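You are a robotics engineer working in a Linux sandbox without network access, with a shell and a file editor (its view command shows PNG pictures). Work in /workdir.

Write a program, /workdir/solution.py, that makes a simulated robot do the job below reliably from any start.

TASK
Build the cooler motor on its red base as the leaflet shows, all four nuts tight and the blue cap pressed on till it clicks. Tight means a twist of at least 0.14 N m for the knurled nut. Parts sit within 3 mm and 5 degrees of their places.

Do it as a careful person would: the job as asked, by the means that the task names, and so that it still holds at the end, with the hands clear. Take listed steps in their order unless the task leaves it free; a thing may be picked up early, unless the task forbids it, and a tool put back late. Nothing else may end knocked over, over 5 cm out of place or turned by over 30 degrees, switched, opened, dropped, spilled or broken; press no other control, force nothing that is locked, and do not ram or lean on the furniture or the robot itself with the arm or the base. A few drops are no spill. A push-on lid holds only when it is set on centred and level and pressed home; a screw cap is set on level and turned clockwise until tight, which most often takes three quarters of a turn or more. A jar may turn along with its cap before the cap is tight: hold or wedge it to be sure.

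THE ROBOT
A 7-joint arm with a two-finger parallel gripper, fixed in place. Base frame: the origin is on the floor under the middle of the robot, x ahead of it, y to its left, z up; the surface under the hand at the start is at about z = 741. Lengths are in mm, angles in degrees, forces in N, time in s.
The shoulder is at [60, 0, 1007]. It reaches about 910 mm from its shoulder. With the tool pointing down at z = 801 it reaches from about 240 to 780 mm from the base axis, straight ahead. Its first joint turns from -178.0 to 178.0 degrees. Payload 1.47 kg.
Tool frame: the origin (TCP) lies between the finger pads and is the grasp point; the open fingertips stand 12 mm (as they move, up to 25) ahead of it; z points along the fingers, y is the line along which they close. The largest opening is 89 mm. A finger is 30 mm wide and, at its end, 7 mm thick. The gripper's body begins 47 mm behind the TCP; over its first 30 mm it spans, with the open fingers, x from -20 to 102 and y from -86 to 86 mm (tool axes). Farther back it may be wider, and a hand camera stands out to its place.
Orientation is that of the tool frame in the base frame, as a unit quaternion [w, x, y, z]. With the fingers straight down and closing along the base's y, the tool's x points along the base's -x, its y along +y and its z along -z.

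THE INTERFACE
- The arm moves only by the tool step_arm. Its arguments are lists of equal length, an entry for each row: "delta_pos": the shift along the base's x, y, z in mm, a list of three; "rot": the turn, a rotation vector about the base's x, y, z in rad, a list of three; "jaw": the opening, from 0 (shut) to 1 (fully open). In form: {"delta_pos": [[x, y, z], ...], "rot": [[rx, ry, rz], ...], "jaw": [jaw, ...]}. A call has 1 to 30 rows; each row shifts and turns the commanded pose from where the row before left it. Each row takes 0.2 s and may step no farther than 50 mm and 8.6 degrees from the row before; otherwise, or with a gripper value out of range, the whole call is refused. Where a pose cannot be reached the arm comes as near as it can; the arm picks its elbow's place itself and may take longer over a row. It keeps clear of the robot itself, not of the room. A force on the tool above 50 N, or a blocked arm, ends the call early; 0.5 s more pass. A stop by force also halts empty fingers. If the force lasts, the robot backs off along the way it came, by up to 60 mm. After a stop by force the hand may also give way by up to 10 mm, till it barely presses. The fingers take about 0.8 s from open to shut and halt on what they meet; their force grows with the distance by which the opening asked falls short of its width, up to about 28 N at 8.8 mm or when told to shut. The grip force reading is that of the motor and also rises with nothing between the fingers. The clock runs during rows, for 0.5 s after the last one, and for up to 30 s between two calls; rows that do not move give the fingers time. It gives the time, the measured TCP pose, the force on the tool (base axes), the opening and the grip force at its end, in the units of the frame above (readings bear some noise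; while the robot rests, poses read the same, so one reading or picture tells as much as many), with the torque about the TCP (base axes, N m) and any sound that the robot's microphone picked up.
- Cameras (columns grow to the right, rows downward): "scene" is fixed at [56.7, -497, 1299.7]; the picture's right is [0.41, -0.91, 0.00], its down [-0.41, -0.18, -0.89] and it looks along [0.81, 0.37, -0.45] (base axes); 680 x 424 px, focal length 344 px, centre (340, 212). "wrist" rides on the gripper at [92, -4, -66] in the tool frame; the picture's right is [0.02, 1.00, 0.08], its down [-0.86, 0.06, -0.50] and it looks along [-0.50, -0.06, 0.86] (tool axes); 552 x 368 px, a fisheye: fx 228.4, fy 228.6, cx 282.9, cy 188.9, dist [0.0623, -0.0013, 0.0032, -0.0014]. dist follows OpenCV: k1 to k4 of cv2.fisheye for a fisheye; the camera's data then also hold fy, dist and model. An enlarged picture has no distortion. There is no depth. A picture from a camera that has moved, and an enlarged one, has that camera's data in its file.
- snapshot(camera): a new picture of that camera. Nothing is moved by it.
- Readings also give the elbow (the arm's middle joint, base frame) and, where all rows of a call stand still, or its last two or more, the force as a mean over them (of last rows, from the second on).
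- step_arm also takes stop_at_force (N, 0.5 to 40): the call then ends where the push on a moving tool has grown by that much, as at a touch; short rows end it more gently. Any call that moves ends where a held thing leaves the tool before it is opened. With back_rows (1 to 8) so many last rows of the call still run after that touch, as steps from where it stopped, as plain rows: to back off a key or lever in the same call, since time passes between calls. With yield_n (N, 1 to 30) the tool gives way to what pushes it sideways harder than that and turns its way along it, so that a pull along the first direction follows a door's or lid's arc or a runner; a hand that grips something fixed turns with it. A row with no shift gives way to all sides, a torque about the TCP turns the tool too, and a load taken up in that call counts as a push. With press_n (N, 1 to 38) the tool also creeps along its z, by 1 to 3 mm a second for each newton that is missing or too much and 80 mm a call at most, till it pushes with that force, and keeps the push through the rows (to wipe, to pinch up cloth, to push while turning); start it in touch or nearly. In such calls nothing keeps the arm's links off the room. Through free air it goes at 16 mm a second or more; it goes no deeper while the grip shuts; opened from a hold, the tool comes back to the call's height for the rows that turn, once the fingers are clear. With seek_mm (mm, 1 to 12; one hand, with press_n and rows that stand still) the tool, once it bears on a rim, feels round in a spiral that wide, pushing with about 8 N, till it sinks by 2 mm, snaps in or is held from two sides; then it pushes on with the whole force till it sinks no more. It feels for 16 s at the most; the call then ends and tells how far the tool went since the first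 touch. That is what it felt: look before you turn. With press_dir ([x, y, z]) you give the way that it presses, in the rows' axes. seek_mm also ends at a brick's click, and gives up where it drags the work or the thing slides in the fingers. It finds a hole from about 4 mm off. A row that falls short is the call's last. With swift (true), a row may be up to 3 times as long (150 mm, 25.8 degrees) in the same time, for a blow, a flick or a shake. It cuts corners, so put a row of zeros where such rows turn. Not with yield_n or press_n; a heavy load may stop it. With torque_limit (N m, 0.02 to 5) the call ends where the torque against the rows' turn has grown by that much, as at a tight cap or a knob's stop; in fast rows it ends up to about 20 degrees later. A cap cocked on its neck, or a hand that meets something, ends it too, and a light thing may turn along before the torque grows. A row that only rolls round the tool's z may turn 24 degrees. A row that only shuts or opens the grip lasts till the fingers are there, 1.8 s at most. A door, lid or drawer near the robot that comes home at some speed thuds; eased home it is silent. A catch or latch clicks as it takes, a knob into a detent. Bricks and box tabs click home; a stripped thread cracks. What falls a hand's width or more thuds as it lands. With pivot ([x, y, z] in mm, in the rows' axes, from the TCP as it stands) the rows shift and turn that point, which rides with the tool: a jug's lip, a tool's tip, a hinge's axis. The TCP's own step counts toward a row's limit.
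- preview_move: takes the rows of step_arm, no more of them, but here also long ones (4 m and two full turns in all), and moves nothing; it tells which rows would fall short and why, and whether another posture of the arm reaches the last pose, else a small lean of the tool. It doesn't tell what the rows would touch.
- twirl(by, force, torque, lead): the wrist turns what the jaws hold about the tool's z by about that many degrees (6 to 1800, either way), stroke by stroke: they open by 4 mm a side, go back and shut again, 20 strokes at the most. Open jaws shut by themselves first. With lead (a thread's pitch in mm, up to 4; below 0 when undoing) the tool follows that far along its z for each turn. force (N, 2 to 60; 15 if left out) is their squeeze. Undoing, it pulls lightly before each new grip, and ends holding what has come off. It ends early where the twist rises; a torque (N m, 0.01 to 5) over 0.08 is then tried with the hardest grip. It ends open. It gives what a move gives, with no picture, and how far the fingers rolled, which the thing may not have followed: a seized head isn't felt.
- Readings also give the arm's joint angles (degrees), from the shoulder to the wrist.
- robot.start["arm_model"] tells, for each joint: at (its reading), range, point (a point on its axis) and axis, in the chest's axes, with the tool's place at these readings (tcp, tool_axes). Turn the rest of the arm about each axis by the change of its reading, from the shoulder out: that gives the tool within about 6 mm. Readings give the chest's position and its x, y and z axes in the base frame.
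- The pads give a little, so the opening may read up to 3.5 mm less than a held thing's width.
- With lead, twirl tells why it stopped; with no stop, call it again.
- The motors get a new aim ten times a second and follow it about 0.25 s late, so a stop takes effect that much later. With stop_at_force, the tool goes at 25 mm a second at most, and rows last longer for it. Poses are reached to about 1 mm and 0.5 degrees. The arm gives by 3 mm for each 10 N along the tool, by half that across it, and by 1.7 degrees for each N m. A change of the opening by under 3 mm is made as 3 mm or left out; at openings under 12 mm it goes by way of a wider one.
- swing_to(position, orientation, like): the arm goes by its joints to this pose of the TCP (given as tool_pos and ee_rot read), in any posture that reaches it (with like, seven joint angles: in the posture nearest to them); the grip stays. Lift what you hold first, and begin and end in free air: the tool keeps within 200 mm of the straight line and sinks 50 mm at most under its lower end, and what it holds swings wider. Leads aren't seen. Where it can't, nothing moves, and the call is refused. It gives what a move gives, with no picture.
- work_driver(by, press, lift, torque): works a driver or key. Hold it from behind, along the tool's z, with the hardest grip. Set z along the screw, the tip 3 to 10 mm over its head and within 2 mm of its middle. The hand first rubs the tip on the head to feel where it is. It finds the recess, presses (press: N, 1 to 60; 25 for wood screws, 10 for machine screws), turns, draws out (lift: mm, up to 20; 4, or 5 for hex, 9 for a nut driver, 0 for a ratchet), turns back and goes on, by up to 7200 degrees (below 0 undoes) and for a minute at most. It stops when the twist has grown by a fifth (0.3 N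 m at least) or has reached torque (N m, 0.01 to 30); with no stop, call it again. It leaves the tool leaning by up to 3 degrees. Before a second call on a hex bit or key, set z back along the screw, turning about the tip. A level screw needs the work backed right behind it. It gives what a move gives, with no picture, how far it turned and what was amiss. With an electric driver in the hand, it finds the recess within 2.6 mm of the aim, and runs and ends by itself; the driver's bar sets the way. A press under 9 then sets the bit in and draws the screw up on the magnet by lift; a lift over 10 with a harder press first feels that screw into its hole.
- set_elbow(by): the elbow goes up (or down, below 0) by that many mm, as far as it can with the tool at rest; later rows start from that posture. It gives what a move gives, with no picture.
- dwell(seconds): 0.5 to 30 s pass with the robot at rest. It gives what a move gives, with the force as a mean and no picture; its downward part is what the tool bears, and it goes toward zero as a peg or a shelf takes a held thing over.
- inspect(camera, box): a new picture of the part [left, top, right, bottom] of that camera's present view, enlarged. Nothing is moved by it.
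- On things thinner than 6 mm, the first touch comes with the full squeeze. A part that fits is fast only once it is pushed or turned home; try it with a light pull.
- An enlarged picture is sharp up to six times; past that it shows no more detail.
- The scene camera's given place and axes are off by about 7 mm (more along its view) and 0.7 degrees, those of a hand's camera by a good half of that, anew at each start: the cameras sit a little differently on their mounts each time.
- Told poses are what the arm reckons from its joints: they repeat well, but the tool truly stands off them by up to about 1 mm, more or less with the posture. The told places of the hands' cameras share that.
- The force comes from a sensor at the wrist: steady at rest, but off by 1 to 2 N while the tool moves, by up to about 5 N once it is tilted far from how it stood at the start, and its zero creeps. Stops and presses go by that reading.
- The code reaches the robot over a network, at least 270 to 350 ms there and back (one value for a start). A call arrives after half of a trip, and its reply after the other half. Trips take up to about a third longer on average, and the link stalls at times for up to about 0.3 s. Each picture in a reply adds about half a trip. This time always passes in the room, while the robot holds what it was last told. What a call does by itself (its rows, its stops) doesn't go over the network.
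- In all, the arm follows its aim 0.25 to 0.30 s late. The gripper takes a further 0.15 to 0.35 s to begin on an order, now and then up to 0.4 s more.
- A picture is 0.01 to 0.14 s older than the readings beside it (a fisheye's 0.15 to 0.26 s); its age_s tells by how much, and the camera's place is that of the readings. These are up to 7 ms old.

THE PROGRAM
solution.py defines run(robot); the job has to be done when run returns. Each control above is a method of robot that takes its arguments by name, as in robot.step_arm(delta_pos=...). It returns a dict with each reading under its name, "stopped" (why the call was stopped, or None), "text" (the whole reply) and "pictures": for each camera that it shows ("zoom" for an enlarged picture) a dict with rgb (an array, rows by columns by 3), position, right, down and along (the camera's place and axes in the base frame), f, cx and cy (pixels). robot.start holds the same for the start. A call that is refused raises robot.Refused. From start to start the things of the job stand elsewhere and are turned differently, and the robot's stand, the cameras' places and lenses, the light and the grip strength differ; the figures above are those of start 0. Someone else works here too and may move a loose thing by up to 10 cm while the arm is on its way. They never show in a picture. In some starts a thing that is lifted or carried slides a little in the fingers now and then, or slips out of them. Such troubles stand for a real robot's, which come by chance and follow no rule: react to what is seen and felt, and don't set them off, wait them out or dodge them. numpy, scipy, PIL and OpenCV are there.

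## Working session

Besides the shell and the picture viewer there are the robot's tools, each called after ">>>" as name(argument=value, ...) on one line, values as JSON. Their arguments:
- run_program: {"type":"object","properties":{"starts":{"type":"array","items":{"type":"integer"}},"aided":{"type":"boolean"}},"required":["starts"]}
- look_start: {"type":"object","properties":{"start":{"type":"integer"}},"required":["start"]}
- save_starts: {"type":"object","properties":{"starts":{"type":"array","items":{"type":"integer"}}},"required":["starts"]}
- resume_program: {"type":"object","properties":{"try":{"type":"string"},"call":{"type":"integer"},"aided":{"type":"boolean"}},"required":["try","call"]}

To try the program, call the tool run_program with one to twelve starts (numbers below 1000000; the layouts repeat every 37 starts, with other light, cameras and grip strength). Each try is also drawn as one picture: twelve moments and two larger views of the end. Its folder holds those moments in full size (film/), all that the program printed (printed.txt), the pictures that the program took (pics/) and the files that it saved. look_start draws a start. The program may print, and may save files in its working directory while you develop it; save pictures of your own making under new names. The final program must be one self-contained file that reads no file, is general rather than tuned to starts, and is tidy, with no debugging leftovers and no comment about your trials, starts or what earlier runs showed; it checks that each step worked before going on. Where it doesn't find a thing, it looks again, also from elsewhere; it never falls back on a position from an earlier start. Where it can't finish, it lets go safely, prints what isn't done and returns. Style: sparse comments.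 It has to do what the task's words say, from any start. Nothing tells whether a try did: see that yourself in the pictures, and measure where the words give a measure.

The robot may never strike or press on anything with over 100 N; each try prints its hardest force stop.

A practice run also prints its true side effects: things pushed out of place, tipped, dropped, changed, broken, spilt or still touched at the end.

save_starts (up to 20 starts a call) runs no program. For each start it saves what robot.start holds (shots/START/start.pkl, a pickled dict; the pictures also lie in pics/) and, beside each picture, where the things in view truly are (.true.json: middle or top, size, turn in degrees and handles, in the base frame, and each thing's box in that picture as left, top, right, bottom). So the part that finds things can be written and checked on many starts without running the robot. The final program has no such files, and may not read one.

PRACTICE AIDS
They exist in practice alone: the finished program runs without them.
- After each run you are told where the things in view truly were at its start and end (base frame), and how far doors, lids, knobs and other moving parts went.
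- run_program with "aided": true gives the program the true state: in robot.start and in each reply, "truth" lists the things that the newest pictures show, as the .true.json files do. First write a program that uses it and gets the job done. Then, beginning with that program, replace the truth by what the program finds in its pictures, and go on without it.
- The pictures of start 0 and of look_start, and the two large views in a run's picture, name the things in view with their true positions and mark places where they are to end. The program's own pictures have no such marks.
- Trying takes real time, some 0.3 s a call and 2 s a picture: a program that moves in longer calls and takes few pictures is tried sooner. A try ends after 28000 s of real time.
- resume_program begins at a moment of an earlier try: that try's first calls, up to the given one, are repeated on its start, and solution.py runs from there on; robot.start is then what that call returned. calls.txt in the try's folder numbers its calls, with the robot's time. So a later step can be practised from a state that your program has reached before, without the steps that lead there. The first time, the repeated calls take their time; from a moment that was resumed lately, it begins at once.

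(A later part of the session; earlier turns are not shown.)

```bash
cd /workdir && cat src/g_job.py
```

```text
# ---------------------------------------------------------------- the bench: what stands where

class Thing:
    def __init__(self, kind, pose):
        self.kind, self.pose = kind, pose


SURVEY = [((470, 0), [(520, 0)]), ((470, -280), [(520, -220), (520, -420)]), ((680, -260), [(790, -220), (790, -420)]),
          ((690, 0), [(790, 0), (650, 0)]), ((680, 260), [(790, 220), (790, 420)]), ((470, 280), [(520, 220), (520, 420)])]

# Tool poses round the base for calibrating the camera: outward, sideways, up, spin, lean.
CALIBRATION = [(-60, 60, 240, 0, 0), (-30, 0, 210, 80, 0), (-90, 0, 240, 160, 0), (-20, 0, 290, 60, 20),
               (-20, -70, 210, 0, 22), (-30, 20, 200, -80, 0), (-20, -40, 210, -160, 0), (-75, 0, 185, 0, 0)]
SEEN = 0.3


class Bench:
    def __init__(self, robot):
        self.arm = Arm(robot)
        self.table, self.scale = 741.0, 1.0
        self.base = self.leaflet = self.load = None
        self.things, self.done = [], []

    def height(self, level):
        return self.table + level * self.scale

    def level(self, p):
        return (p[2] - self.table) / self.scale

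    def axis(self, k, level=0.0):
        """A point on stud k, or on the motor's axis if k is None."""
        return self.base([*((0, 0) if k is None else CORNERS[k]), level])

    def loose(self, kind):
        return [thing for thing in self.things if thing.kind == kind]

    def missing(self, kind):
        used = sum(STEPS[name].kind == kind for name in self.done) + (self.load is not None and self.load.kind == kind)
        return PARTS[kind].count - len(self.loose(kind)) - used

    def columns(self, *ignored):
        rows = leaflet_columns(self.leaflet)
        for thing in self.things:
            if thing not in ignored:
                rows += columns_of(thing.kind, thing.pose)
        motor = [(0, 0, 61, 13), (0, 0, 21, 30)]
        motor += [column for x, y in CORNERS for column in ((1.1 * x, 1.1 * y, 31, 13), (x, y, 10, STUD_TOP))]
        motor += [(0, 0, r, top) for name, r, top in (("stator", 48, 70), ("rotor", 11, 150), ("bracket", 40, 98),
                                                      ("fan", 51, 139)) if name in self.done]
        rows += [(*self.base([x, y, 0])[:2], r * self.scale, self.height(top)) for x, y, r, top in motor]
        return np.array(rows)

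    def overhead(self, pose):
        """The pose, raised until the hand and its load pass over everything."""
        hang = 0 if self.load is None else max(0.0, -(pose.R @ self.load.pose.p)[2] - 25)
        return within_reach(Pose(at_height(pose.p, max(pose.p[2], self.table + 200 + hang)), pose.R))

    def travel(self, goal):
        arm = self.arm
        start, end = self.overhead(arm.aim), self.overhead(goal)
        way = [start]
        if norm(end.p - start.p) > 150:
            for pose in (start, end):
                excess = norm((pose.p - SHOULDER)[:2]) - 690
                if excess > 25:
                    way.append(pose.shifted(-excess * along(azimuth(pose.p))))
        arm.follow(*way, end)
        if abs(arm.reply["joint angles"][2]) > 15 or arm.samples < 2:
            arm.unwind(end.p, end.R)
        if end.p[2] > goal.p[2] + 1:
            aside = norm((end.p - goal.p)[:2]) > 1 and end.p[2] > goal.p[2] + 50
            arm.follow(*([goal.shifted(50 * UP)] if aside else []), goal)

    def view_from_above(self, point, R):
        self.travel(self.overhead(Pose(point - at_height(R @ self.arm.mount.p, 0) * 0.85, R)))

    def survey(self):
        arm, views, R = self.arm, [], tool_axes(0, 25)
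        arm.follow(self.overhead(arm.aim))
        arm.lift(max(0.0, self.table + 280 - arm.aim.p[2]), 45)
        if self.load is None:
            arm.grip(FULL_OPEN)
        for i, (place, targets) in enumerate(SURVEY):
            (arm.go if i else arm.unwind)(at_height(place, self.table + 320), R)
            views += [arm.look(at_height(target, self.table), 165) for target in targets]
        keep("survey", views)
        return views

    def find_base(self, views, sizes):
        poses = [upright((0, 0, self.table), yaw, s) for yaw in range(0, 90, 6) for s in sizes]
        found = []
        for view in views:
            for _, pose in scan(view, SHAPES["plate"], poses, 2.5, 1):
                pose = fit([view], SHAPES["plate"], pose, [3, 3, 0, 0, 0, 5, np.ptp(sizes)], reach=5)
                if pose.share > 0.6 and colour_fits(view, "plate", pose):
                    found.append(pose)
        if not found:
            raise Trouble("the red base is not in view")
        return max(found, key=lambda pose: pose.score)

    def is_free(self, kind, pose):
        """Whether a part could stand there, given the things that are known."""
        middle = pose(shape_of(kind, pose).middle)
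        if self.leaflet is not None:
            a, b = self.leaflet
            if -5 < (middle - a) @ unit(b - a) < norm(b - a) + 5 and (middle - a) @ np.cross(unit(b - a), UP) > 0:
                return False
        if np.abs(self.base.inverse()(middle)[:2]).max() < 60:
            return False
        core = {"board": 0, "bracket": 21, "stator": 41}
        return all(norm((middle - other.pose([0, 0, min(30, PARTS[other.kind].height / 2)]))[:2])
                   > 0.8 * sum(core.get(k, PARTS[k].radius) for k in (kind, other.kind))
                   for other in self.things if other.kind != "board" and {kind, other.kind} != {"rotor", "stand"})

    def floor_at(self, p):
        for board in self.loose("board"):
            if np.all(np.abs(board.pose.inverse()(p)[:2]) < (46, 86)):
                return self.height(BOARD_TOP)
        return self.table

    def find(self, kind, views, poses, floor):
        part, shape = PARTS[kind], shape_of(kind, poses[0])
        step = float(np.clip(part.radius / 25, 0.8, 2.5))
        found = [(score, pose, view) for view in views for score, pose in scan(view, shape, poses, step, part.count + 5)
                 if kind == "board" or not self.loose("board") or self.floor_at(pose(shape.middle)) == floor]
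        fitted = []
        for _, pose, view in sorted(found, key=lambda f: -f[0]):
            if len(fitted) < 4 * part.count + 8 and self.is_free(kind, pose):
                pose = fit([view], shape, search(view, shape, [pose], 3)[1], [3, 3, 0, 0, 0, 5, 0],
                           reach=min(3, 0.4 + part.radius / 25))
                fitted.append((pose.score * min(1, pose.share / 0.8) * colour_fits(view, kind, pose), pose))
        for score, pose in sorted(fitted, key=lambda f: -f[0]):
            if score > 0.45 and self.is_free(kind, pose) and self.missing(kind) > 0:
                self.things.append(Thing(kind, pose))

    def find_parts(self, views):
        board = self.height(BOARD_TOP)
        for kind, part in PARTS.items():
            for floor in {"spacer": (board, self.table), "board": (self.table,)}.get(kind, (self.table, board)):
                if self.missing(kind) > 0:
                    self.find(kind, views, [upright((0, 0, floor), yaw, self.scale)
                                            for yaw in range(0, part.period or 1, 5)], floor)
        for kind, lying in LYING.items():
            for floor in (self.table, board):
                if self.missing(kind) > 0:
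                    turns = {"rotor": range(0, 360, 4), "cap": range(0, 360, 15)}.get(kind, range(0, 180, 10))
                    self.find(kind, views, [Pose((0, 0, floor + lying.height * self.scale),
                                                 turn(UP, a) @ turn((0, 1, 0), lying.tilt), self.scale) for a in turns], floor)
        log("things", [(t.kind, *t.pose.p[:2].round().astype(int).tolist(), round(t.pose.score, 2)) + (round(t.pose.tilt),) * (t.pose.tilt > 5) for t in self.things], {k: self.missing(k) for k in PARTS if self.missing(k)})

    def look_again(self):
        views = self.survey()
        self.things = []
        self.find_parts(views)

    def square_axes(self):
        """The upright tool, turned so that it fits between the studs."""
        outward = azimuth(self.base.p)
        return tool_axes(outward + wrap(self.base.yaw - outward, 90))

    def touch_seat(self):
        """The table's height, from a light touch on the rim of the bearing seat."""
        arm, width = self.arm, 28 * self.scale
        rim = self.axis(None, SEAT_TOP) + finger_tip(width) * UP
        arm.jaw = width / FULL_OPEN
        self.travel(Pose(rim + 7 * UP, self.square_axes()))
        touched = arm.feel(rim - 7 * UP, 4, 1.5)
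        error = arm.push(4) - rim[2] if touched else None
        arm.follow(self.overhead(arm.aim))
        if error is None:
            raise Trouble("the bearing seat is not where it was seen")
        return self.table + error

    def prepare(self):
        arm = self.arm
        tiles = self.survey()
        base = self.find_base(tiles, (0.96, 1, 1.04))
        outward, views, mounts = azimuth(base.p), [], []
        for out, side, up, spin, lean in CALIBRATION:
            p = base.p + out * along(outward) + side * along(outward + 90) + up * UP
            R = tool_axes(outward, lean) @ turn(UP, -spin)
            while stretch(p, R) > 625:
                p -= 5 * along(outward)
            arm.unwind(p, R)
            arm.weigh()
            views.append(arm.look(base([0, 0, 50]), 95))
            mounts.append(arm.tool.inverse() @ views[-1].tool @ arm.told_mount)
        told = Pose(np.mean([m.p for m in mounts], axis=0), Rotation.from_matrix([m.R for m in mounts]).mean().as_matrix())
        for view in views + tiles:
            view.tool = view.tool @ arm.told_mount @ told.inverse()
        arm.told_mount = told
        keep("calibration", views)
        arm.mount, self.base, error = calibrate(views, told, base)
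        log("calibrated", arm.mount.p - told.p, self.base.p, self.base.yaw, self.base.s, error)
        self.table, self.scale = self.base.p[2], self.base.s
        arm.mount, self.base, error = calibrate(views, told, self.base, self.touch_seat())
        log("calibrated", arm.mount.p - told.p, self.base.p, self.base.yaw, self.base.s, error)
        self.table, self.scale = self.base.p[2], self.base.s
        for view in tiles:
            view.mount = arm.mount
        self.leaflet = find_leaflet(tiles, self.table)
        log("leaflet", None if self.leaflet is None else self.leaflet[:, :2].round().tolist())
        self.find_parts(tiles)


# ---------------------------------------------------------------- taking and setting down loose parts

Grasp = namedtuple("Grasp", "merit yaw lean righting")


class Lost(Trouble):
    """Things are not where they were last seen."""


class Handling(Bench):
    def opening(self, kind):
        return min(FULL_OPEN, PARTS[kind].width * self.scale + 9)

    def holding(self):
        return self.load is not None and -3.5 < self.arm.width - PARTS[self.load.kind].width * self.scale < 2.5

    def grasp_pose(self, thing, yaw, lean, righting=False):
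        part, R = PARTS[thing.kind], tool_axes(yaw, lean)
        tip = finger_tip(part.width * self.scale)
        if thing.pose.tilt > 45:
            lying = LYING[thing.kind]
            floor = thing.pose.p[2] - lying.height * self.scale + (4 if thing.kind == "rotor" else 1.3)
            spot = thing.pose([0, 0, lying.corner if righting else part.height / 2])
            offset = -15 if righting else -min(15, lean)
            return Pose(at_height(spot, floor + (15 + offset) * np.sin(np.radians(lean))) - R @ [offset, 0, tip], R)
        offset = -min(12.5, lean)
        grip = 1.5 if lean and thing.kind in ("bearing", "nut", "cap", "sleeve") else part.grip
        return Pose(thing.pose([0, 0, grip]) + (15 + offset) * np.sin(np.radians(lean)) * UP - R @ [offset, 0, tip], R)

    def grasp_choices(self, thing):
        """Groups of (yaw, lean, righting), the most wanted group first."""
        part, outward = PARTS[thing.kind], azimuth(thing.pose.p)
        if thing.pose.tilt > 45:
            yaw = heading(-thing.pose.R[:, 2])
            if abs(wrap(yaw - outward)) < 70:
                yield [(yaw, 55, True)]
            for lean in (0, 15, 30, 45):
                yield [(a, lean, False) for a in (yaw, yaw + 180) if abs(wrap(a - outward)) <= 90]
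            return
        for lean in (0, 12, 20, 28, 35, 41, 47, 53):
            spins = np.arange(-150, 151, 10)
            if thing.kind == "stator" or part.period and not lean:
                spins = wrap(thing.pose.yaw - outward + np.arange(0, 360, 90 if thing.kind == "stator" else 45))
            yield [(outward + spin, lean, False) for spin in spins if abs(spin) < (55 if lean else 151)]

    def plan_grasp(self, thing):
        columns, mount = self.columns(thing), self.arm.mount
        top = thing.pose([0, 0, PARTS[thing.kind].height])
        for margin in (2.5, -1):
            for group in self.grasp_choices(thing):
                grasps = []
                for yaw, lean, righting in group:
                    tool = self.grasp_pose(thing, yaw, lean, righting)
                    if max(stretch(tool.p, tool.R), stretch(tool.p + 75 * UP, tool.R)) > 638:
                        continue
                    gap = clearance(hand_balls(tool, self.opening(thing.kind), mount), columns)
                    sight = np.linspace(top, tool(mount.p), 16)[2:]
                    view = clearance(np.c_[sight, np.full(len(sight), 6)], columns)
                    merit = min(gap, 12) + 0.5 * min(view, 2) - abs(wrap(yaw - azimuth(tool.p))) / 40 - lean
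                    if gap > margin:
                        grasps.append(Grasp(merit - thing.pose.tilt, yaw, lean, righting))
                if grasps:
                    return max(grasps)
        return None

    def spot(self, thing, reach):
        """Takes a close look at a loose part and corrects its pose; gives the tool's pose at that moment."""
        part, pose, shape = PARTS[thing.kind], thing.pose, shape_of(thing.kind, thing.pose)
        view = self.arm.look(pose([0, 0, part.height * 0.55]), max(part.radius, part.height * 0.5) + 4 + reach)
        turns = np.arange(-6, 7, 3) if (part.period or pose.tilt > 45) and reach > 3 else [0]
        _, found = search(view, shape, [pose.spun(a, shape.middle) for a in turns], reach)
        found = fit([view], shape, found, [3, 3, 0, 0, 0, 5, 0], reach=0.5 + part.radius / 40)
        note("spot " + thing.kind, view, shape, found, pose)
        if found.score < SEEN:
            raise Lost(f"the {thing.kind} is not where it was")
        thing.pose = found
        return view.tool

    def in_hand(self, held, reach=1.0, tilts=(0,)):
        """The held part's pose in the tool frame, as the camera sees it."""
        part, tool = PARTS[self.load.kind], self.arm.tool
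        view = self.arm.look((tool @ held)([0, 0, part.height * 0.55]), max(part.radius, part.height * 0.55) + 8 + reach)
        shape, grip = self.load.shape, held.inverse()([0, 0, 20])
        guesses = [view.tool @ held.spun(a, grip, (0, 1, 0)).shifted(d * UP)
< truncated lines 292-311 >
..."the {load.kind} has shifted in the fingers")
            load.pose, load.seen = seen @ load.seen.inverse() @ load.pose, seen

    def pick(self, thing):
        arm, kind, part = self.arm, thing.kind, PARTS[thing.kind]
        grasp = self.plan_grasp(thing)
        log("pick", kind, thing.pose.p, round(thing.pose.tilt), *grasp)
        arm.jaw = self.opening(kind) / FULL_OPEN
        self.view_from_above(thing.pose([0, 0, part.height / 2]), tool_axes(grasp.yaw, grasp.lean))
        before = thing.pose
        self.spot(thing, 8)
        turned = np.degrees(rotvec(thing.pose.R @ before.R.T)[2])
        tool = self.grasp_pose(thing, grasp.yaw + turned, grasp.lean, grasp.righting)
        self.travel(tool.shifted((part.height - part.grip + 8 if thing.pose.tilt < 45 else 25) * UP))
        if arm.feel(tool.p, 5, 4):
            log("touched", arm.tool.p - tool.p)
            if arm.tool.p[2] > tool.p[2] + 3:
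                raise Lost(f"something is in the way of the {kind}")
        held = self.spot(thing, 3).inverse() @ thing.pose
        shape = shape_of(kind, thing.pose)
        if thing.pose.tilt > 45 or kind == "stator":
            side = held.R[:, 2 if thing.pose.tilt > 45 else np.abs(held.R[0]).argmax()]
            held = held.turned(aligning(side, unit(side * (1, 0, 1))), shape.middle)
        held.p[1] -= held(shape.middle)[1]
        self.load = Thing(kind, held)
        self.things.remove(thing)
        arm.grip(0)
        log("grip", arm.width, arm.reply["grasp_force"], arm.force, held.p)
        if not self.holding():
            raise Lost(f"the fingers did not close on the {kind}")
        self.load.shape = shape
        self.load.seen = self.in_hand(held)
        arm.lift(45)
        return grasp

    def fetch(self, kind):
        """Ends with a part of this kind upright in the upright hand; far or lying parts are moved first."""
        for _ in range(4):
            for thing in self.loose(kind):
                if thing.pose.tilt > 45 and kind not in ("rotor", "cap") and thing.pose.R[:, 2] @ (thing.pose.p - SHOULDER) > 0:
                    thing.pose = thing.pose.spun(180, (0, 0, PARTS[kind].height / 2))
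            plans = [(grasp.merit, i) for i, grasp in enumerate(map(self.plan_grasp, self.loose(kind))) if grasp]
            if not plans:
                raise Lost(f"no {kind} is found within reach")
            thing = self.loose(kind)[max(plans)[1]]
            grasp = self.pick(thing)
            if not grasp.lean and thing.pose.tilt < 45:
                return
            self.set_down(thing.pose.tilt > 45 and not grasp.righting)
        raise Trouble(f"the {kind} would not stand up")

    def free_places(self, kind, count=12):
        """Open places on the table within easy reach, the best first."""
        columns = self.columns()
        places = np.array([at_height(SHOULDER + r * along(a), self.table) for r in range(440, 660, 20) for a in range(-45, 46, 3)])
        gaps = np.linalg.norm(places[:, None, :2] - columns[:, :2], axis=2) - columns[:, 2] - 0.5 * (columns[:, 3] - self.table)
        room = 110 if kind == "rotor" else PARTS[kind].radius + 55
        merit = np.minimum(gaps.min(1), room) - 0.03 * np.linalg.norm(places - self.arm.tool.p, axis=1)
        return list(places[np.argsort(-merit)[:count]])

    def plan_set_down(self, lying):
        """The tool's pose at which the load rests on a free place, and the part's pose there."""
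        kind, held = self.load.kind, self.load.pose
        stands = self.loose("stand") if kind == "rotor" and not lying else []
        tilt, height = LYING[kind][1:3] if lying else (0, 0)
        axis = self.arm.aim.R @ held.R[:, 2]
        R0 = aligning(axis, turn(UP, heading(axis)) @ turn((0, 1, 0), tilt) @ UP) @ self.arm.aim.R
        columns, best = self.columns(*stands), (-np.inf, None)
        for place in [stand.pose.p + UP for stand in stands] + self.free_places(kind):
            for spin in range(-140, 141, 10):
                R = turn(UP, azimuth(place) + spin - heading(R0[:, 0])) @ R0
                tool = Pose(place + height * self.scale * UP - R @ held.p, R)
                tool = tool.shifted(at_height(place - (tool @ held)([0, 0, PARTS[kind].height / 2]), 0))
                if stretch(tool.p + 75 * UP, R) > 630:
                    continue
                merit = min(clearance(hand_balls(tool, self.opening(kind), self.arm.mount), columns), 10) - abs(spin) / 100
                if lying:
                    askew = wrap(heading(-R @ held.R[:, 2]) - azimuth(place), 360 if kind in ("rotor", "cap") else 180)
                    merit -= max(0, abs(askew) - 25) / 15
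                best = max(best, (merit, tool), key=lambda option: option[0])
            if best[0] > 5:
                break
        if best[1] is None:
            raise Trouble(f"there is no place to set the {kind} down")
        return best[1]

    def set_down(self, lying=False):
        arm, load = self.arm, self.load
        tool = self.plan_set_down(lying)
        self.travel(tool.shifted(35 * UP))
        try:
            self.check_load()
            tool = self.plan_set_down(lying)
        except Trouble:
            if not self.holding():
                raise
        if norm(tool.p + 35 * UP - arm.aim.p) > 15:
            self.travel(tool.shifted(35 * UP))
        arm.follow(tool.shifted((25 if load.kind == "rotor" else 12) * UP))
        arm.feel(tool.p - UP, 3, 2)
        log("set down", (tool @ load.pose).p, arm.tool.p - tool.p, arm.reply["joint angles"], arm.force)
        self.let_go()
        self.things.append(Thing(load.kind, tool @ load.pose))
        if lying or tool.R[2, 2] < -0.99 or load.kind != "rotor":
            arm.lift(45)
        else:
            arm.go(arm.aim.p - 50 * tool.R[:, 2], step=20)

    def let_go(self):
        self.arm.grip(min(FULL_OPEN, max(self.arm.width, PARTS[self.load.kind].width * self.scale) + 7))
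        self.load = None


# ---------------------------------------------------------------- building the motor

TIGHT = 0.19
NUT_GRIP = 6.0


class Job(Handling):
    def locate_base(self):
        solids = [(0, 0, r, z0, z1) for name, r, z0, z1 in (("stator", 46, 39, 57), ("fan", 51, 117, 122)) if name in self.done]
        shape = Shape([PLATE_EDGES, STUD_TIPS], solids=solids)
        view = self.arm.look(self.base([0, 0, 70]), 80)
        for reach, turns in ((3, [0]), (10, range(-44, 45, 2))):
            _, found = search(view, shape, [self.base.spun(a) for a in turns], reach)
            found = fit([view], shape, found, [3, 3, 0, 0, 0, 3, 0], reach=1.5)
            note("base", view, shape, found, self.base)
            if found.score > 0.45:
                self.base = found
                return True
        return False

    def hover(self, R):
        """Puts the camera over the motor and takes the base's pose afresh."""
        for again in (False, True):
            if again:
                found = self.find_base(self.survey(), [self.scale])
                self.base = upright(found.p, self.base.yaw + wrap(found.yaw - self.base.yaw, 90), self.scale)
            self.view_from_above(self.base.p, R)
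            if self.locate_base():
                return
        raise Trouble("the base is not where it was")

    def locate_tip(self, guide, k):
        """Where the top of a stud or of the shaft is."""
        guess = Pose(self.axis(k, STUD_TOP if guide == "stud" else SHAFT_TOP), s=self.scale)
        reach = 1.2 if guide == "stud" else 8
        view = self.arm.look(guess.p, 10 + reach)
        found = fit([view], SHAPES[guide], search(view, SHAPES[guide], [guess], reach)[1], [3, 3, 0, 0, 0, 0, 0.02], reach=0.5)
        note(guide, view, SHAPES[guide], found, guess)
        return found.p if found.score > SEEN else guess.p

    def working_axes(self, k):
        """The upright tool, turned so that its fingers stay clear of the studs and the shaft."""
        if k is None:
            return self.square_axes()
        outward = azimuth(self.base.p)
        diagonal = heading(self.axis(k) - self.base.p)
        turns = (-25, 0, 25, 152, 208) if "rotor" in self.done else (0, 90, 180, 270)
        return tool_axes(outward + min((wrap(diagonal + a - outward) for a in turns), key=abs))

    def fitting_axes(self, k):
        """The tool's axes at which the load stands upright and square to the base."""
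        held, period = self.load.pose, PARTS[self.load.kind].period
        R = tool_axes(azimuth(self.base.p)) if period else self.working_axes(k)
        R = aligning(R @ held.R[:, 2], UP) @ R
        return turn(UP, wrap(self.base.yaw - heading(R @ held.R[:, 0]), period)) @ R if period else R

    def insert(self, step, k):
        """Leads the held part down its guide and lets it go there."""
        arm = self.arm
        self.hover(self.fitting_axes(k))
        entry = self.axis(k) if step.guide == "seat" else self.locate_tip(step.guide, k)
        centre = entry if step.guide == "stud" or "upper bearing" in self.done else self.axis(k)
        self.check_load()
        R, held = self.fitting_axes(k), self.load.pose
        offset = R @ held.p

        def place(level):
            share = np.clip((step.mouth - 6 - level) / 20, 0, 1)
            return at_height(entry + share * (centre - entry), self.height(level)) - offset

        above = Pose(place(step.mouth + 4), R)
        arm.follow(self.overhead(above), above)
        levels = [level for level in (step.mouth - 6, step.mouth - 26) if level > step.release and entry is not centre]
        seeks = 0
        for level in levels + [step.release - 1.2]:
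            while True:
                stopped = arm.feel(place(level), 8)
                if not self.holding():
                    raise Lost(f"the {step.kind} left the fingers")
                reached = self.level((arm.tool @ held).p)
                log("down", stopped, level, reached, (arm.tool.p - place(level))[:2], arm.force)
                if reached < level + 2.5:
                    break
                seeks += 1
                if seeks > 2:
                    raise Trouble(f"the {step.kind} does not go down")
                arm.seek(12 * seeks)
                log("SEEK", self.level((arm.tool @ held).p), (arm.tool.p - place(level))[:2], arm.force, arm.reply["stopped"])
                if self.level((arm.tool @ held).p) < reached - 1.5:
                    entry = centre = (arm.tool @ held).p
                if self.level((arm.tool @ held).p) < level + 2.5:
                    break
            if self.level((arm.tool @ held).p) < step.release + 1.3:
                break
        if step.kind != "nut":
            self.let_go()
        return centre

    def press_home(self, step, centre):
        """Pushes the part down with the fingertips; gives how far it then stands above its place."""
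        arm, part = self.arm, PARTS[step.kind]
        straddle = step.guide == "shaft" and step.kind != "cap"
        width = {"stator": 56, "bracket": 32}.get(step.kind, 14.5 * straddle) * self.scale
        top = at_height(centre, self.height(step.home + part.height) + finger_tip(width))
        over = top + (step.release - step.home + 7) * UP
        if arm.aim.p[2] < over[2] + 5:
            arm.go(at_height(arm.aim.p, over[2] + 5))
        arm.grip(width)
        arm.go(at_height(over, arm.aim.p[2]), self.working_axes(None))
        arm.feel(top - UP, 6)
        log("touch", arm.tool.p - top, arm.force)
        gap = arm.push(39) - top[2]
        log("pressed", gap)
        return gap

    def tighten(self, k, centre):
        """Runs the nut down in long strokes, then tightens it slowly with the fingers away from the shaft."""
        arm, step, s = self.arm, STEPS["nut"], self.scale
        width = PARTS["nut"].width * s
        outward = azimuth(centre)
        clear = outward + wrap(heading(centre - self.base.p) - outward, 180)

        def hand(level):
            return at_height(centre, self.height(level + NUT_GRIP) + finger_tip(width))

        level = self.level((arm.tool @ self.load.pose).p)
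        by = lean_and_yaw(arm.aim)[1] - (outward - 150)
        stopped = arm.roll(outward - 150, arm.aim.p - by / 360 * s * UP, torque_limit=0.12)
        log("first", by, stopped, arm.tool.p - hand(level), arm.force, arm.twist, arm.width, arm.reply["joint angles"])
        level -= by / 360
        self.load = None
        for stroke in range(12):
            arm.grip(width + 6)
            arm.roll(outward + 150, hand(level))
            if True:
                self.offset_in_place(step, k)
            arm.grip(0)
            log("regrip", arm.tool.p - hand(level), arm.force, arm.twist, arm.width, arm.reply["joint angles"])
            level -= 300 / 360
            stopped = arm.roll(outward - 150, hand(level), 23 if level > step.home + 1 else 8, torque_limit=0.12)
            log("stroke", level, stopped, arm.tool.p - hand(level), arm.force, arm.twist, arm.width, arm.reply["joint angles"])
            if stopped:
                break
        for stroke in range(2):
            arm.grip(width + 6)
            arm.roll(clear + 55, hand(level))
            self.offset_in_place(step, k)
            arm.grip(0)
            log("regrip", arm.tool.p - hand(level), arm.force, arm.twist, arm.width, arm.reply["joint angles"])
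            stopped = arm.roll(clear - 55, hand(level), 2.5, torque_limit=TIGHT)
            log("final", stopped, arm.tool.p - hand(level), arm.force, arm.twist, arm.width, arm.reply["joint angles"])
        arm.grip(width + 7)

    def offset_in_place(self, step, k):
        """How far above its place the camera sees the part on its guide; None if it isn't there."""
        part, shape = PARTS[step.kind], SHAPES[step.kind]
        guess = upright(self.axis(k, step.home), self.base.yaw, self.scale)
        view = self.arm.look(guess([0, 0, part.height * 0.6]), max(part.radius, part.height * 0.42) + 12)
        _, found = search(view, shape, [guess.shifted(z * UP) for z in np.arange(-2, 9, 0.5)], 0.3)
        found = fit([view], shape, found, [0.1, 0.1, 3, 0, 0, 1, 0])
        note("fitted " + step.kind, view, shape, found, guess)
        return found.p[2] - guess.p[2] if found.score > SEEN else None

    def fit_part(self, name, k):
        step = STEPS[name]
        for attempt in range(3):
            try:
                self.fetch(step.kind)
                break
            except Lost as trouble:
                log("TROUBLE", trouble)
                self.look_again()
        centre = self.insert(step, k)
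        if step.kind == "nut":
            self.tighten(k, centre)
        if step.kind in ("bearing", "cap"):
            self.press_home(step, centre)
        self.arm.lift(55)
        self.offset_in_place(step, k)
        self.done.append(name)

    def steps(self):
        studs = sorted(range(4), key=lambda k: -norm(self.axis(k) - SHOULDER))
        return [(name, k) for name, step in STEPS.items() for k in (studs if step.guide == "stud" else [None])]
```

```bash
cd /workdir && sed -n 285,315p src/g_job.py; cat src/e_find.py src/f_room.py; cat dev/tail.py dev/mk.sh dev/ed.py dev/lg.sh dev/notes.py dev/common.py
```

```text
    def in_hand(self, held, reach=1.0, tilts=(0,)):
        """The held part's pose in the tool frame, as the camera sees it."""
        part, tool = PARTS[self.load.kind], self.arm.tool
        view = self.arm.look((tool @ held)([0, 0, part.height * 0.55]), max(part.radius, part.height * 0.55) + 8 + reach)
        shape, grip = self.load.shape, held.inverse()([0, 0, 20])
        guesses = [view.tool @ held.spun(a, grip, (0, 1, 0)).shifted(d * UP)
                   for a in tilts for d in np.arange(0, reach, 2)]
        _, found = search(view, shape, guesses, reach)
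        found = fit([view], shape, found, [reach, 1, reach, 0.2, reach, 1 if part.period else 0, 0], view.tool.R)
        note("hand " + self.load.kind, view, shape, found, view.tool @ held)
        seen = view.tool.inverse() @ found
        seen.score = found.score
        return seen

    def check_load(self):
        """Follows a part that has slid in the fingers."""
        load = self.load
        if not self.holding():
            raise Lost(f"the {load.kind} slipped out of the fingers")
        seen = self.in_hand(load.seen)
        marks = load.shape.edges[:, :3]
        if seen.score < 0.75 * load.seen.score or np.abs(seen(marks) - load.seen(marks)).max() > 1.2:
            seen = max(seen, self.in_hand(load.seen, 9, range(-16, 17, 4)), key=lambda pose: pose.score)
            log("SLID", seen.p - load.seen.p, np.degrees(rotvec(seen.R @ load.seen.R.T)), seen.score, load.seen.score)
            if seen.score < max(SEEN, 0.6 * load.seen.score):
                raise Trouble(f"the {load.kind} has shifted in the fingers")
            load.pose, load.seen = seen @ load.seen.inverse() @ load.pose, seen

    def pick(self, thing):
        arm, kind, part = self.arm, thing.kind, PARTS[thing.kind]

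# ---------------------------------------------------------------- finding things

def top_view(view, z, step):
    """The picture as seen from straight above at height z, the place of each of its pixels, and which are seen."""
    corners = view.on_plane(np.array([[0, 0], [0, 1], [1, 0], [1, 1]]) * view.rgb.shape[1::-1], z)
    low, high = corners.min(0), corners.max(0)
    x, y = np.meshgrid(np.arange(low[0], high[0], step), np.arange(low[1], high[1], step))
    points = np.stack([x, y, np.full_like(x, z)], -1)
    shrink = step * view.pixels_per_mm(corners.mean(0))
    image = sample(cv2.GaussianBlur(view.rgb, (0, 0), max(0.8 * shrink, 0.8)), view.project(points))
    return image, points, ndimage.binary_erosion(view.shows(points), iterations=2)


def scan(view, shape, poses, step, count):
    """Likely places of the shape anywhere in the picture, as (score, pose); poses give its height and turns."""
    level = poses[0](shape.middle)[2]
    image, points, seen = top_view(view, level, step)
    slope = np.stack([cv2.Scharr(image, cv2.CV_32F, 1 - k, k, scale=1 / 32) for k in (0, 1)]) * seen[..., None]
    floor = 1.0 + 0.025 * image.mean(2)
    fields = {}
    for sign in {tuple(row) for row in shape.edges[:, 9:]} | {wall[5] for wall in shape.walls}:
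        gx, gy = slope @ unit(np.array(sign if any(sign) else BRIGHT, np.float32))
        size = np.sqrt(gx * gx + gy * gy + floor ** 2)
        gx, gy = gx / size, gy / size
        fields[sign] = (-gx, -gy) if any(sign) else (gx * gx - gy * gy, 2 * gx * gy)
    centre = view.on_plane(np.array(view.rgb.shape[1::-1]) / 2, level)
    best, which = np.zeros(seen.shape, np.float32), np.zeros(seen.shape, int)
    for k, pose in enumerate(poses):
        _, uv, normal, signs, _ = shape.seen_in(view, pose.shifted(centre - pose(shape.middle)))
        if len(uv) < 8:
            continue
        flat = view.on_plane(uv, level)
        tx, ty = unit(view.on_plane(uv + normal[:, ::-1] * (1, -1), level) - flat)[:, :2].T
        nx, ny = ty, -tx
        cells = np.round((flat - centre)[:, :2] / step).astype(int)
        half = np.abs(cells).max()
        score = np.zeros_like(best)
        for sign, pair in fields.items():
            mine = (signs == sign).all(1)
            for field, weight in zip(pair, (nx, ny) if any(sign) else (nx * nx - ny * ny, 2 * nx * ny)):
                kernel = np.zeros((2 * half + 1,) * 2, np.float32)
                np.add.at(kernel, (cells[mine, 1] + half, cells[mine, 0] + half), weight[mine] / len(uv))
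                score += cv2.filter2D(field, -1, kernel, borderType=cv2.BORDER_CONSTANT)
        which[score > best] = k
        best = np.maximum(best, score)
    peaks = np.argwhere((best == ndimage.maximum_filter(best, 13)) & (best > 0.2))
    found = []
    for i, j in sorted(peaks, key=lambda ij: -best[tuple(ij)])[:count]:
        pose = poses[which[i, j]]
        found.append((float(best[i, j]), pose.shifted(points[i, j] - pose(shape.middle))))
    return found


def calibrate(views, told, base, table=None):
    """The camera's true mount and the base's pose and scale, from pictures of the base from several sides."""
    marks = np.array([(k * x, k * y, z) for x, y in CORNERS for k, z in ((1.7, 12.3), (1, STUD_TOP))])

    def unpack(x):
        return told @ Pose(x[:3], from_rotvec(np.radians(x[3:6]))), upright(x[6:9], x[9], x[10] / 100)

    def misfit(x, seen):
        mount, pose = unpack(x)
        rest = [x[:3] / 4, x[3:6] / 0.4, [0 if table is None else (x[8] - table) / 0.05]]
        for view, points, rays in seen:
            q = (view.tool @ mount).inverse()(pose(points))
            rest.append(np.cross(q, rays).ravel() / 0.2)
        return np.concatenate(rest)

    x = np.r_[np.zeros(6), base.p, base.yaw, 100 * base.s]
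    for name, points, reach in (("plate", marks[::2], 20), ("base", marks, 3), ("base", marks, 1))[table is not None:]:
        seen = []
        for view in views:
            sizes = (0.94, 0.96, 0.98, 1, 1.02, 1.04, 1.06) if name == "plate" else (1,)
            _, pose = search(view, SHAPES[name], [Pose(base.p, base.R, base.s * k) for k in sizes], reach)
            pose = fit([view], SHAPES[name], pose, [3, 3, 3, 0.5, 0.5, 2, 0], reach=min(reach, 2.5))
            if pose.score > 0.45:
                seen.append((view, points, unit(view.camera.inverse()(pose(points)))))
        if len(seen) < 4:
            raise Trouble("the base does not show well enough to calibrate the camera")
        result = least_squares(misfit, x, args=(seen,), loss="soft_l1")
        x = result.x
        mount, base = unpack(x)
        for view in views:
            view.mount = mount
    return mount, base, 0.2 * float(np.sqrt(np.mean(result.fun[7:] ** 2)))


def colour(view, pose, r, z):
    points = pose(ring(r, z, ANY)[:, :3])
    points = points[view.shows(points)]
    if not len(points):
        return np.ones(3)
    return np.median(sample(view.rgb, view.project(points)[None])[0], axis=0) + 4


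def colour_fits(view, kind, pose):
    """Whether the thing's colour, set against that of the table, suits its kind."""
    table = np.median(view.rgb[::8, ::8].reshape(-1, 3), axis=0) + 4
    probe = {"plate": (50, 12), "bracket": (18.5, 13.5), "nut": (6.5, 11.8), "cap": (6, 16), "sleeve": (6, 16)}
    if kind not in probe:
        return True
    r, g, b = colour(view, pose, *probe[kind])
    if kind == "nut":
        return (r + g) / 2 > 1.12 * b or b > 215
    if kind == "cap":
        return b > 1.35 * r
    if kind == "sleeve":
        return g < 0.9 * colour(view, pose, 22, 0)[1] and g < table[1]
    return r > 1.3 * g


def find_leaflet(views, z):
    """The two ends of the leaflet's foot: the longest straight step from table to paper."""
    step = 2.0
    x, y = np.meshgrid(np.arange(600, 1100, step), np.arange(-520, 520, step), indexing="ij")
    points = np.stack([x, y, np.full_like(x, z)], -1)
    light, nearest = np.full(x.shape, np.nan, np.float32), np.full(x.shape, np.inf)
    for view in views:
        distance = np.linalg.norm(points - view.camera.p, axis=-1)
        better = view.shows(points) & (distance < nearest)
        light[better] = np.log(sample(view.rgb, view.project(points)).min(-1) + 10)[better]
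        nearest[better] = distance[better]
    light = ndimage.median_filter(light, 3)
    longest, ends = 250 / step, None
    u, v = np.meshgrid(np.arange(-160, 160, step), np.arange(-480, 480, step), indexing="ij")
    for yaw in np.arange(-45, 45, 1.0):
        grid = np.array([830, 0, z]) + u[..., None] * along(yaw) + v[..., None] * along(yaw + 90)
        image = ndimage.map_coordinates(light, [(grid[..., 0] - 600) / step, (grid[..., 1] + 520) / step],
                                        order=0, cval=np.nan)
        rises = np.minimum(image[7:-2], image[9:]) - np.maximum(image[3:-6], image[:-9]) > 0.25
        rises = ndimage.binary_closing(rises, np.ones((1, 8)))
        runs, count = ndimage.label(rises, [[0, 0, 0], [1, 1, 1], [0, 0, 0]])
        for rows, columns in ndimage.find_objects(runs):
            if columns.stop - columns.start > longest:
                longest = columns.stop - columns.start
                ends = grid[rows.start + 5, [columns.start, columns.stop - 1]]
    return ends


# ---------------------------------------------------------------- room for the hand

def box_points(low, high, step):
    axes = [np.linspace(a, b, int(np.ceil((b - a) / step)) + 1) for a, b in zip(low, high)]
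    points = np.stack(np.meshgrid(*axes), -1).reshape(-1, 3)
    return points[((points == low) | (points == high)).any(1)]


@lru_cache(maxsize=64)
def hand_points(width):
    body = [((-25, -52, -85), (25, 52, -48)), ((-38, -50, -155), (38, 50, -85)), ((-58, -18, -123), (-33, 18, -84))]
    return np.vstack([box_points(low, high, 8) for low, high in hand_boxes(width)]
                     + [box_points(np.array(low, float), np.array(high, float), 13) for low, high in body])


def hand_balls(tool, width, mount):
    """The hand, its camera and the forearm as rows of centre and radius."""
    hand = tool(hand_points(round(width)))
    housing = mount([0, 0, -13])
    balls = [(*tool(housing), 20), (*tool([0, 0, -175]), 48)]
    balls += [(*tool(housing + t * (np.array([35, 0, -125]) - housing)), 11) for t in (0.35, 0.6, 0.85)]
    flange = tool([0, 0, -247])
    inward = SHOULDER - flange
    wrist = flange + 76 * unit(inward - (inward @ tool.R[:, 2]) * tool.R[:, 2])
    balls += [(*flange, 55), (*wrist, 62), (*tool([0, 0, -210]), 46)]
    balls += [(*(wrist + k * unit(SHOULDER - wrist)), 58) for k in (60, 120, 180)]
    return np.vstack([np.c_[hand, np.zeros(len(hand))], balls])


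def clearance(balls, columns):
    """The smallest gap between balls and columns that stand on the table (rows of x, y, radius and top)."""
    columns = columns[columns[:, 3] > (balls[:, 2] - balls[:, 3]).min() - 40]
    if not len(columns):
        return 40.0
    side = np.hypot(balls[:, :1] - columns[:, 0], balls[:, 1:2] - columns[:, 1]) - columns[:, 2]
    over = balls[:, 2:3] - columns[:, 3]
    gap = np.where((side > 0) & (over > 0), np.hypot(side, over), np.maximum(side, over))
    return float(min(40.0, (gap - balls[:, 3:]).min()))


def columns_of(kind, pose):
    part = PARTS[kind]
    if pose.tilt > 20:
        radii = [(z, 7 if kind == "rotor" and not 12 < z < 45 else part.radius)
                 for z in np.linspace(0, part.height, int(part.height / 8) + 2)]
        return [(*pose([0, 0, z])[:2], r * pose.s, pose([0, 0, z])[2] + r * pose.s) for z, r in radii]
    local = {
        "board": [(x, y, 12, 10) for x in np.linspace(-36, 36, 5) for y in np.linspace(-76, 76, 10)]
                 + [(x, y, 4, 20) for x in (-23.5, 23.5) for y in (-63, -21, 21, 63)],
        "rotor": [(0, 0, 22.5, 41), (0, 0, 7, 128)],
        "fan": [(0, 0, 50, 10.5), (0, 0, 15, 21)],
        "stator": [(0, 0, 41, 41)] + [(x * 0.75, y * 0.75, 20, 29) for x, y in CORNERS],
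        "bracket": [(0, 0, 21, 14)] + [(x * k, y * k, 9, 6) for x, y in CORNERS for k in (0.65, 1)],
    }.get(kind, [(0, 0, part.radius, part.height)])
    return [(*pose([x, y, z])[:2], r * pose.s, pose([x, y, z])[2]) for x, y, r, z in local]


def leaflet_columns(ends):
    """The card leans back by about 30 degrees from its foot."""
    if ends is None:
        return []
    back = np.cross(unit(ends[1] - ends[0]), UP)
    return [(*(foot + (d + 12) * back)[:2], 16, foot[2] + 1.8 * d + 25)
            for foot in np.linspace(*ends, 22) for d in range(0, 160, 15)]

import pickle,os,time,traceback
np.set_printoptions(suppress=True,precision=2,linewidth=200)
LOG=open('log.txt','w'); NOTES=[]; CALLS=[0]; T0=time.time(); SIM=[0]
def log(*a):
    print('[%d %.0fs %.0fr]'%(CALLS[0],SIM[0],time.time()-T0),*[round(float(x),3) if isinstance(x,float) else x for x in a],file=LOG,flush=True)
KEPT=[]
def keep(tag,views): KEPT.append((tag,views))
def packv(v): return dict(pic=dict(rgb=v.rgb.astype('u1'),f=v.f,cx=v.c[0]+.5,cy=v.c[1]+.5),tool=v.tool.__dict__,mount=v.mount.__dict__,w=v.width)
def note(tag,view,shape,found,guess):
    log('  #%d'%len(NOTES),tag,'score %.2f share %.2f'%(found.score,found.share),'d(tool)',(found.p-guess.p)@view.tool.R,'s %.3f'%(found.s/guess.s),'rot',np.degrees(rotvec(found.R@guess.R.T))@view.tool.R)
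    NOTES.append((tag,packv(view),shape.__dict__,found.__dict__,guess.__dict__))
class Spy:
    def __init__(s,r): s.r=r; s.start=r.start; s.Refused=r.Refused
    def __getattr__(s,n):
        def f(**k):
            o=getattr(s.r,n)(**k); CALLS[0]+=1; SIM[0]=o.get('time',SIM[0])
            extra={a:b for a,b in o.items() if b is not None and a not in ('time','tool_pos','ee_rot','wrist_force','mean force','torque','grip_width','grasp_force','joint angles','elbow','chest position','chest axes','text','pictures','truth')}
            extra={a:str(b)[:70] for a,b in extra.items() if not any(w in a for w in ('times;','joints allow','taken','stopped in'))}
            if extra and 'as much as was asked' not in o['text']: log('     *',extra)
            elif len(extra)>1: log('     *',extra)
            return o
        return f
def enc(x):
    if isinstance(x,Pose): return ('P',x.__dict__)
    if isinstance(x,Thing): return ('T',{k:enc(v) for k,v in x.__dict__.items()})
    if isinstance(x,list): return [enc(v) for v in x]
    return x
def dec(x):
    if isinstance(x,tuple) and len(x)==2 and isinstance(x[0],str) and x[0] in ('P','T'):
        o=object.__new__(Pose if x[0]=='P' else Thing); o.__dict__.update({k:dec(v) for k,v in x[1].items()}); return o
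    if isinstance(x,list): return [dec(v) for v in x]
    return x
def run(robot):
    job=Job(Spy(robot)); states={}; log(time.strftime('%X'))
    try:
        if robot.start['time']>1:
            st=pickle.load(open(RESUME+'/states.pkl','rb')); st=st[min(st,key=lambda t:abs(t-robot.start['time']))]
            job.arm.mount,job.arm.told_mount=dec(st.pop('mounts')); job.__dict__.update({k:dec(v) for k,v in st.items()})
        else: job.prepare()
        for name,k in job.steps()[len(job.done):LAST]:
            job.arm.weigh()
            states[SIM[0]]=dict({k:enc(v) for k,v in job.__dict__.items() if k!='arm'},mounts=enc([job.arm.mount,job.arm.told_mount]))
            log('=====',name,k)
            job.fit_part(name,k)
    except Exception: log(traceback.format_exc())
    log(time.strftime('%X'),'cpu',time.process_time()); pickle.dump([(t,[packv(v) for v in vs]) for t,vs in KEPT],open('kept.pkl','wb'))
    pickle.dump(NOTES,open('notes.pkl','wb')); pickle.dump(states,open('states.pkl','wb'))
#!/bin/bash
# usage: mk.sh LAST [RESUME_RUN]
cd /workdir; (cat src/*.py dev/tail.py; echo "LAST=$1; RESUME='/workdir/runs/$2'") > solution.py; python3 -m py_compile solution.py
def edit(f,*pairs):
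    p='/workdir/'+(f if '/' in f else 'src/'+f); s=open(p).read()
    for a,b in zip(pairs[::2],pairs[1::2]):
        if isinstance(a,tuple):
            i=s.index(a[0]); j=s.index(a[1],i) if a[1] else len(s); s=s[:i]+b+s[j:]
        else:
            assert s.count(a)==1,(s.count(a),a); s=s.replace(a,b)
    open(p,'w').write(s)
#!/bin/bash
# usage: lg.sh RUN FROM_PATTERN [TO_PATTERN]
sed -n "/$2/,/${3:-ZZZZ}/p" /workdir/runs/$1/log.txt | grep -v '\^^\|~~~\|  File ' | sed "s/'//g; s/ s 1.000//; s/ rot \[[-0. ]*\]//; s/ share 1.00//; s/  */ /g; s/ [0-9]*r\]/]/" | cut -c1-${W:-170}
exec(open('/workdir/dev/common.py').read())
def load_notes(run):
    N=pickle.load(open(glob.glob(f'/workdir/runs/{run}/notes.pkl')[0],'rb')); out=[]
    for tag,v,sh,f,g in N:
        s=object.__new__(Shape); s.__dict__.update(sh)
        fo=P_(f); fo.score=f.get('score',0)
        out.append((tag,View(v['pic'],P_(v['tool']),P_(v['mount']),v['w']),s,fo,P_(g)))
    return out
if __name__=='__main__' and len(sys.argv)>2 and sys.argv[0].endswith('notes.py'):
    N=load_notes(sys.argv[1]); ids=[int(a) for a in sys.argv[2:]]
    ims=[]
    for i in ids:
        tag,v,s,f,g=N[i]; im=draw(v,s,f,500 if len(ids)<=3 else 380,True)
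        cv2.putText(im,'%d %s %.2f'%(i,tag,f.score),(4,14),0,0.45,(255,255,0),1); ims.append(im)
    sheet(ims,min(len(ids),4))
def load_kept(run):
    K=pickle.load(open(glob.glob(f'/workdir/runs/{run}/kept.pkl')[0],'rb'))
    return [(t,[View(v['pic'],P_(v['tool']),P_(v['mount']),v['w']) for v in vs]) for t,vs in K]
import glob,pickle,sys,json,time
for f in sorted(glob.glob('/workdir/src/*.py')): exec(compile(open(f).read(),f,'exec'))
np.set_printoptions(suppress=True,precision=2,linewidth=170)
def P_(d): return Pose(d['p'],d['R'],d.get('s',1))
def load_survey(i):
    f=sorted(glob.glob(f'/workdir/runs/*_start{i}/survey.pkl'))[-1]
    log,truth=pickle.load(open(f,'rb')); V={}
    for tag,pic,tool,mount,w,rd in log:
        v=View(pic,P_(tool),P_(mount),w); v.read=P_(rd); V.setdefault(tag,[]).append(v)
    return V,truth
def mosaic(views,z,res=1.0):
    X,Y=np.meshgrid(np.arange(1000,350,-res),np.arange(560,-560,-res),indexing='ij')
    P=np.stack([X,Y,0*X+z],-1); out=np.zeros(X.shape+(3,),'f4'); best=np.full(X.shape,1e9)
    for v in views:
        d=np.linalg.norm(P[...,:2]-v.camera.p[:2],axis=-1); ok=v.shows(P)&(d<best)
        out[ok]=sample(v.rgb,v.project(P))[ok]; best[ok]=d[ok]
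    return out.astype('u1')
def draw(v,sh,p,size=400,full=False):
    im=cv2.resize(v.rgb.astype('u1'),None,fx=2,fy=2,interpolation=cv2.INTER_CUBIC)
    uv=sh.seen_in(v,p)[1]
    if len(uv)<3: full=True
    for u in uv: cv2.circle(im,tuple(np.round((u*2+.5)*8).astype(int).tolist()),20,(0,255,0),-1,cv2.LINE_AA,3)
    if full: return cv2.resize(im,(size,size),interpolation=cv2.INTER_AREA)
    c=np.clip((uv.min(0)+uv.max(0)),0,1100); h=(uv.max(0)-uv.min(0)).max()*1.25
    return cv2.resize(cv2.getRectSubPix(im,(int(2*h),int(2*h)),tuple(c.tolist())),(size,size),interpolation=cv2.INTER_AREA)
def sheet(ims,cols,out='/workdir/pics/a.png'):
    ims=list(ims)
    while len(ims)%cols: ims.append(np.zeros_like(ims[0]))
    cv2.imwrite(out,np.vstack([np.hstack(ims[i:i+cols]) for i in range(0,len(ims),cols)])[...,::-1])
```

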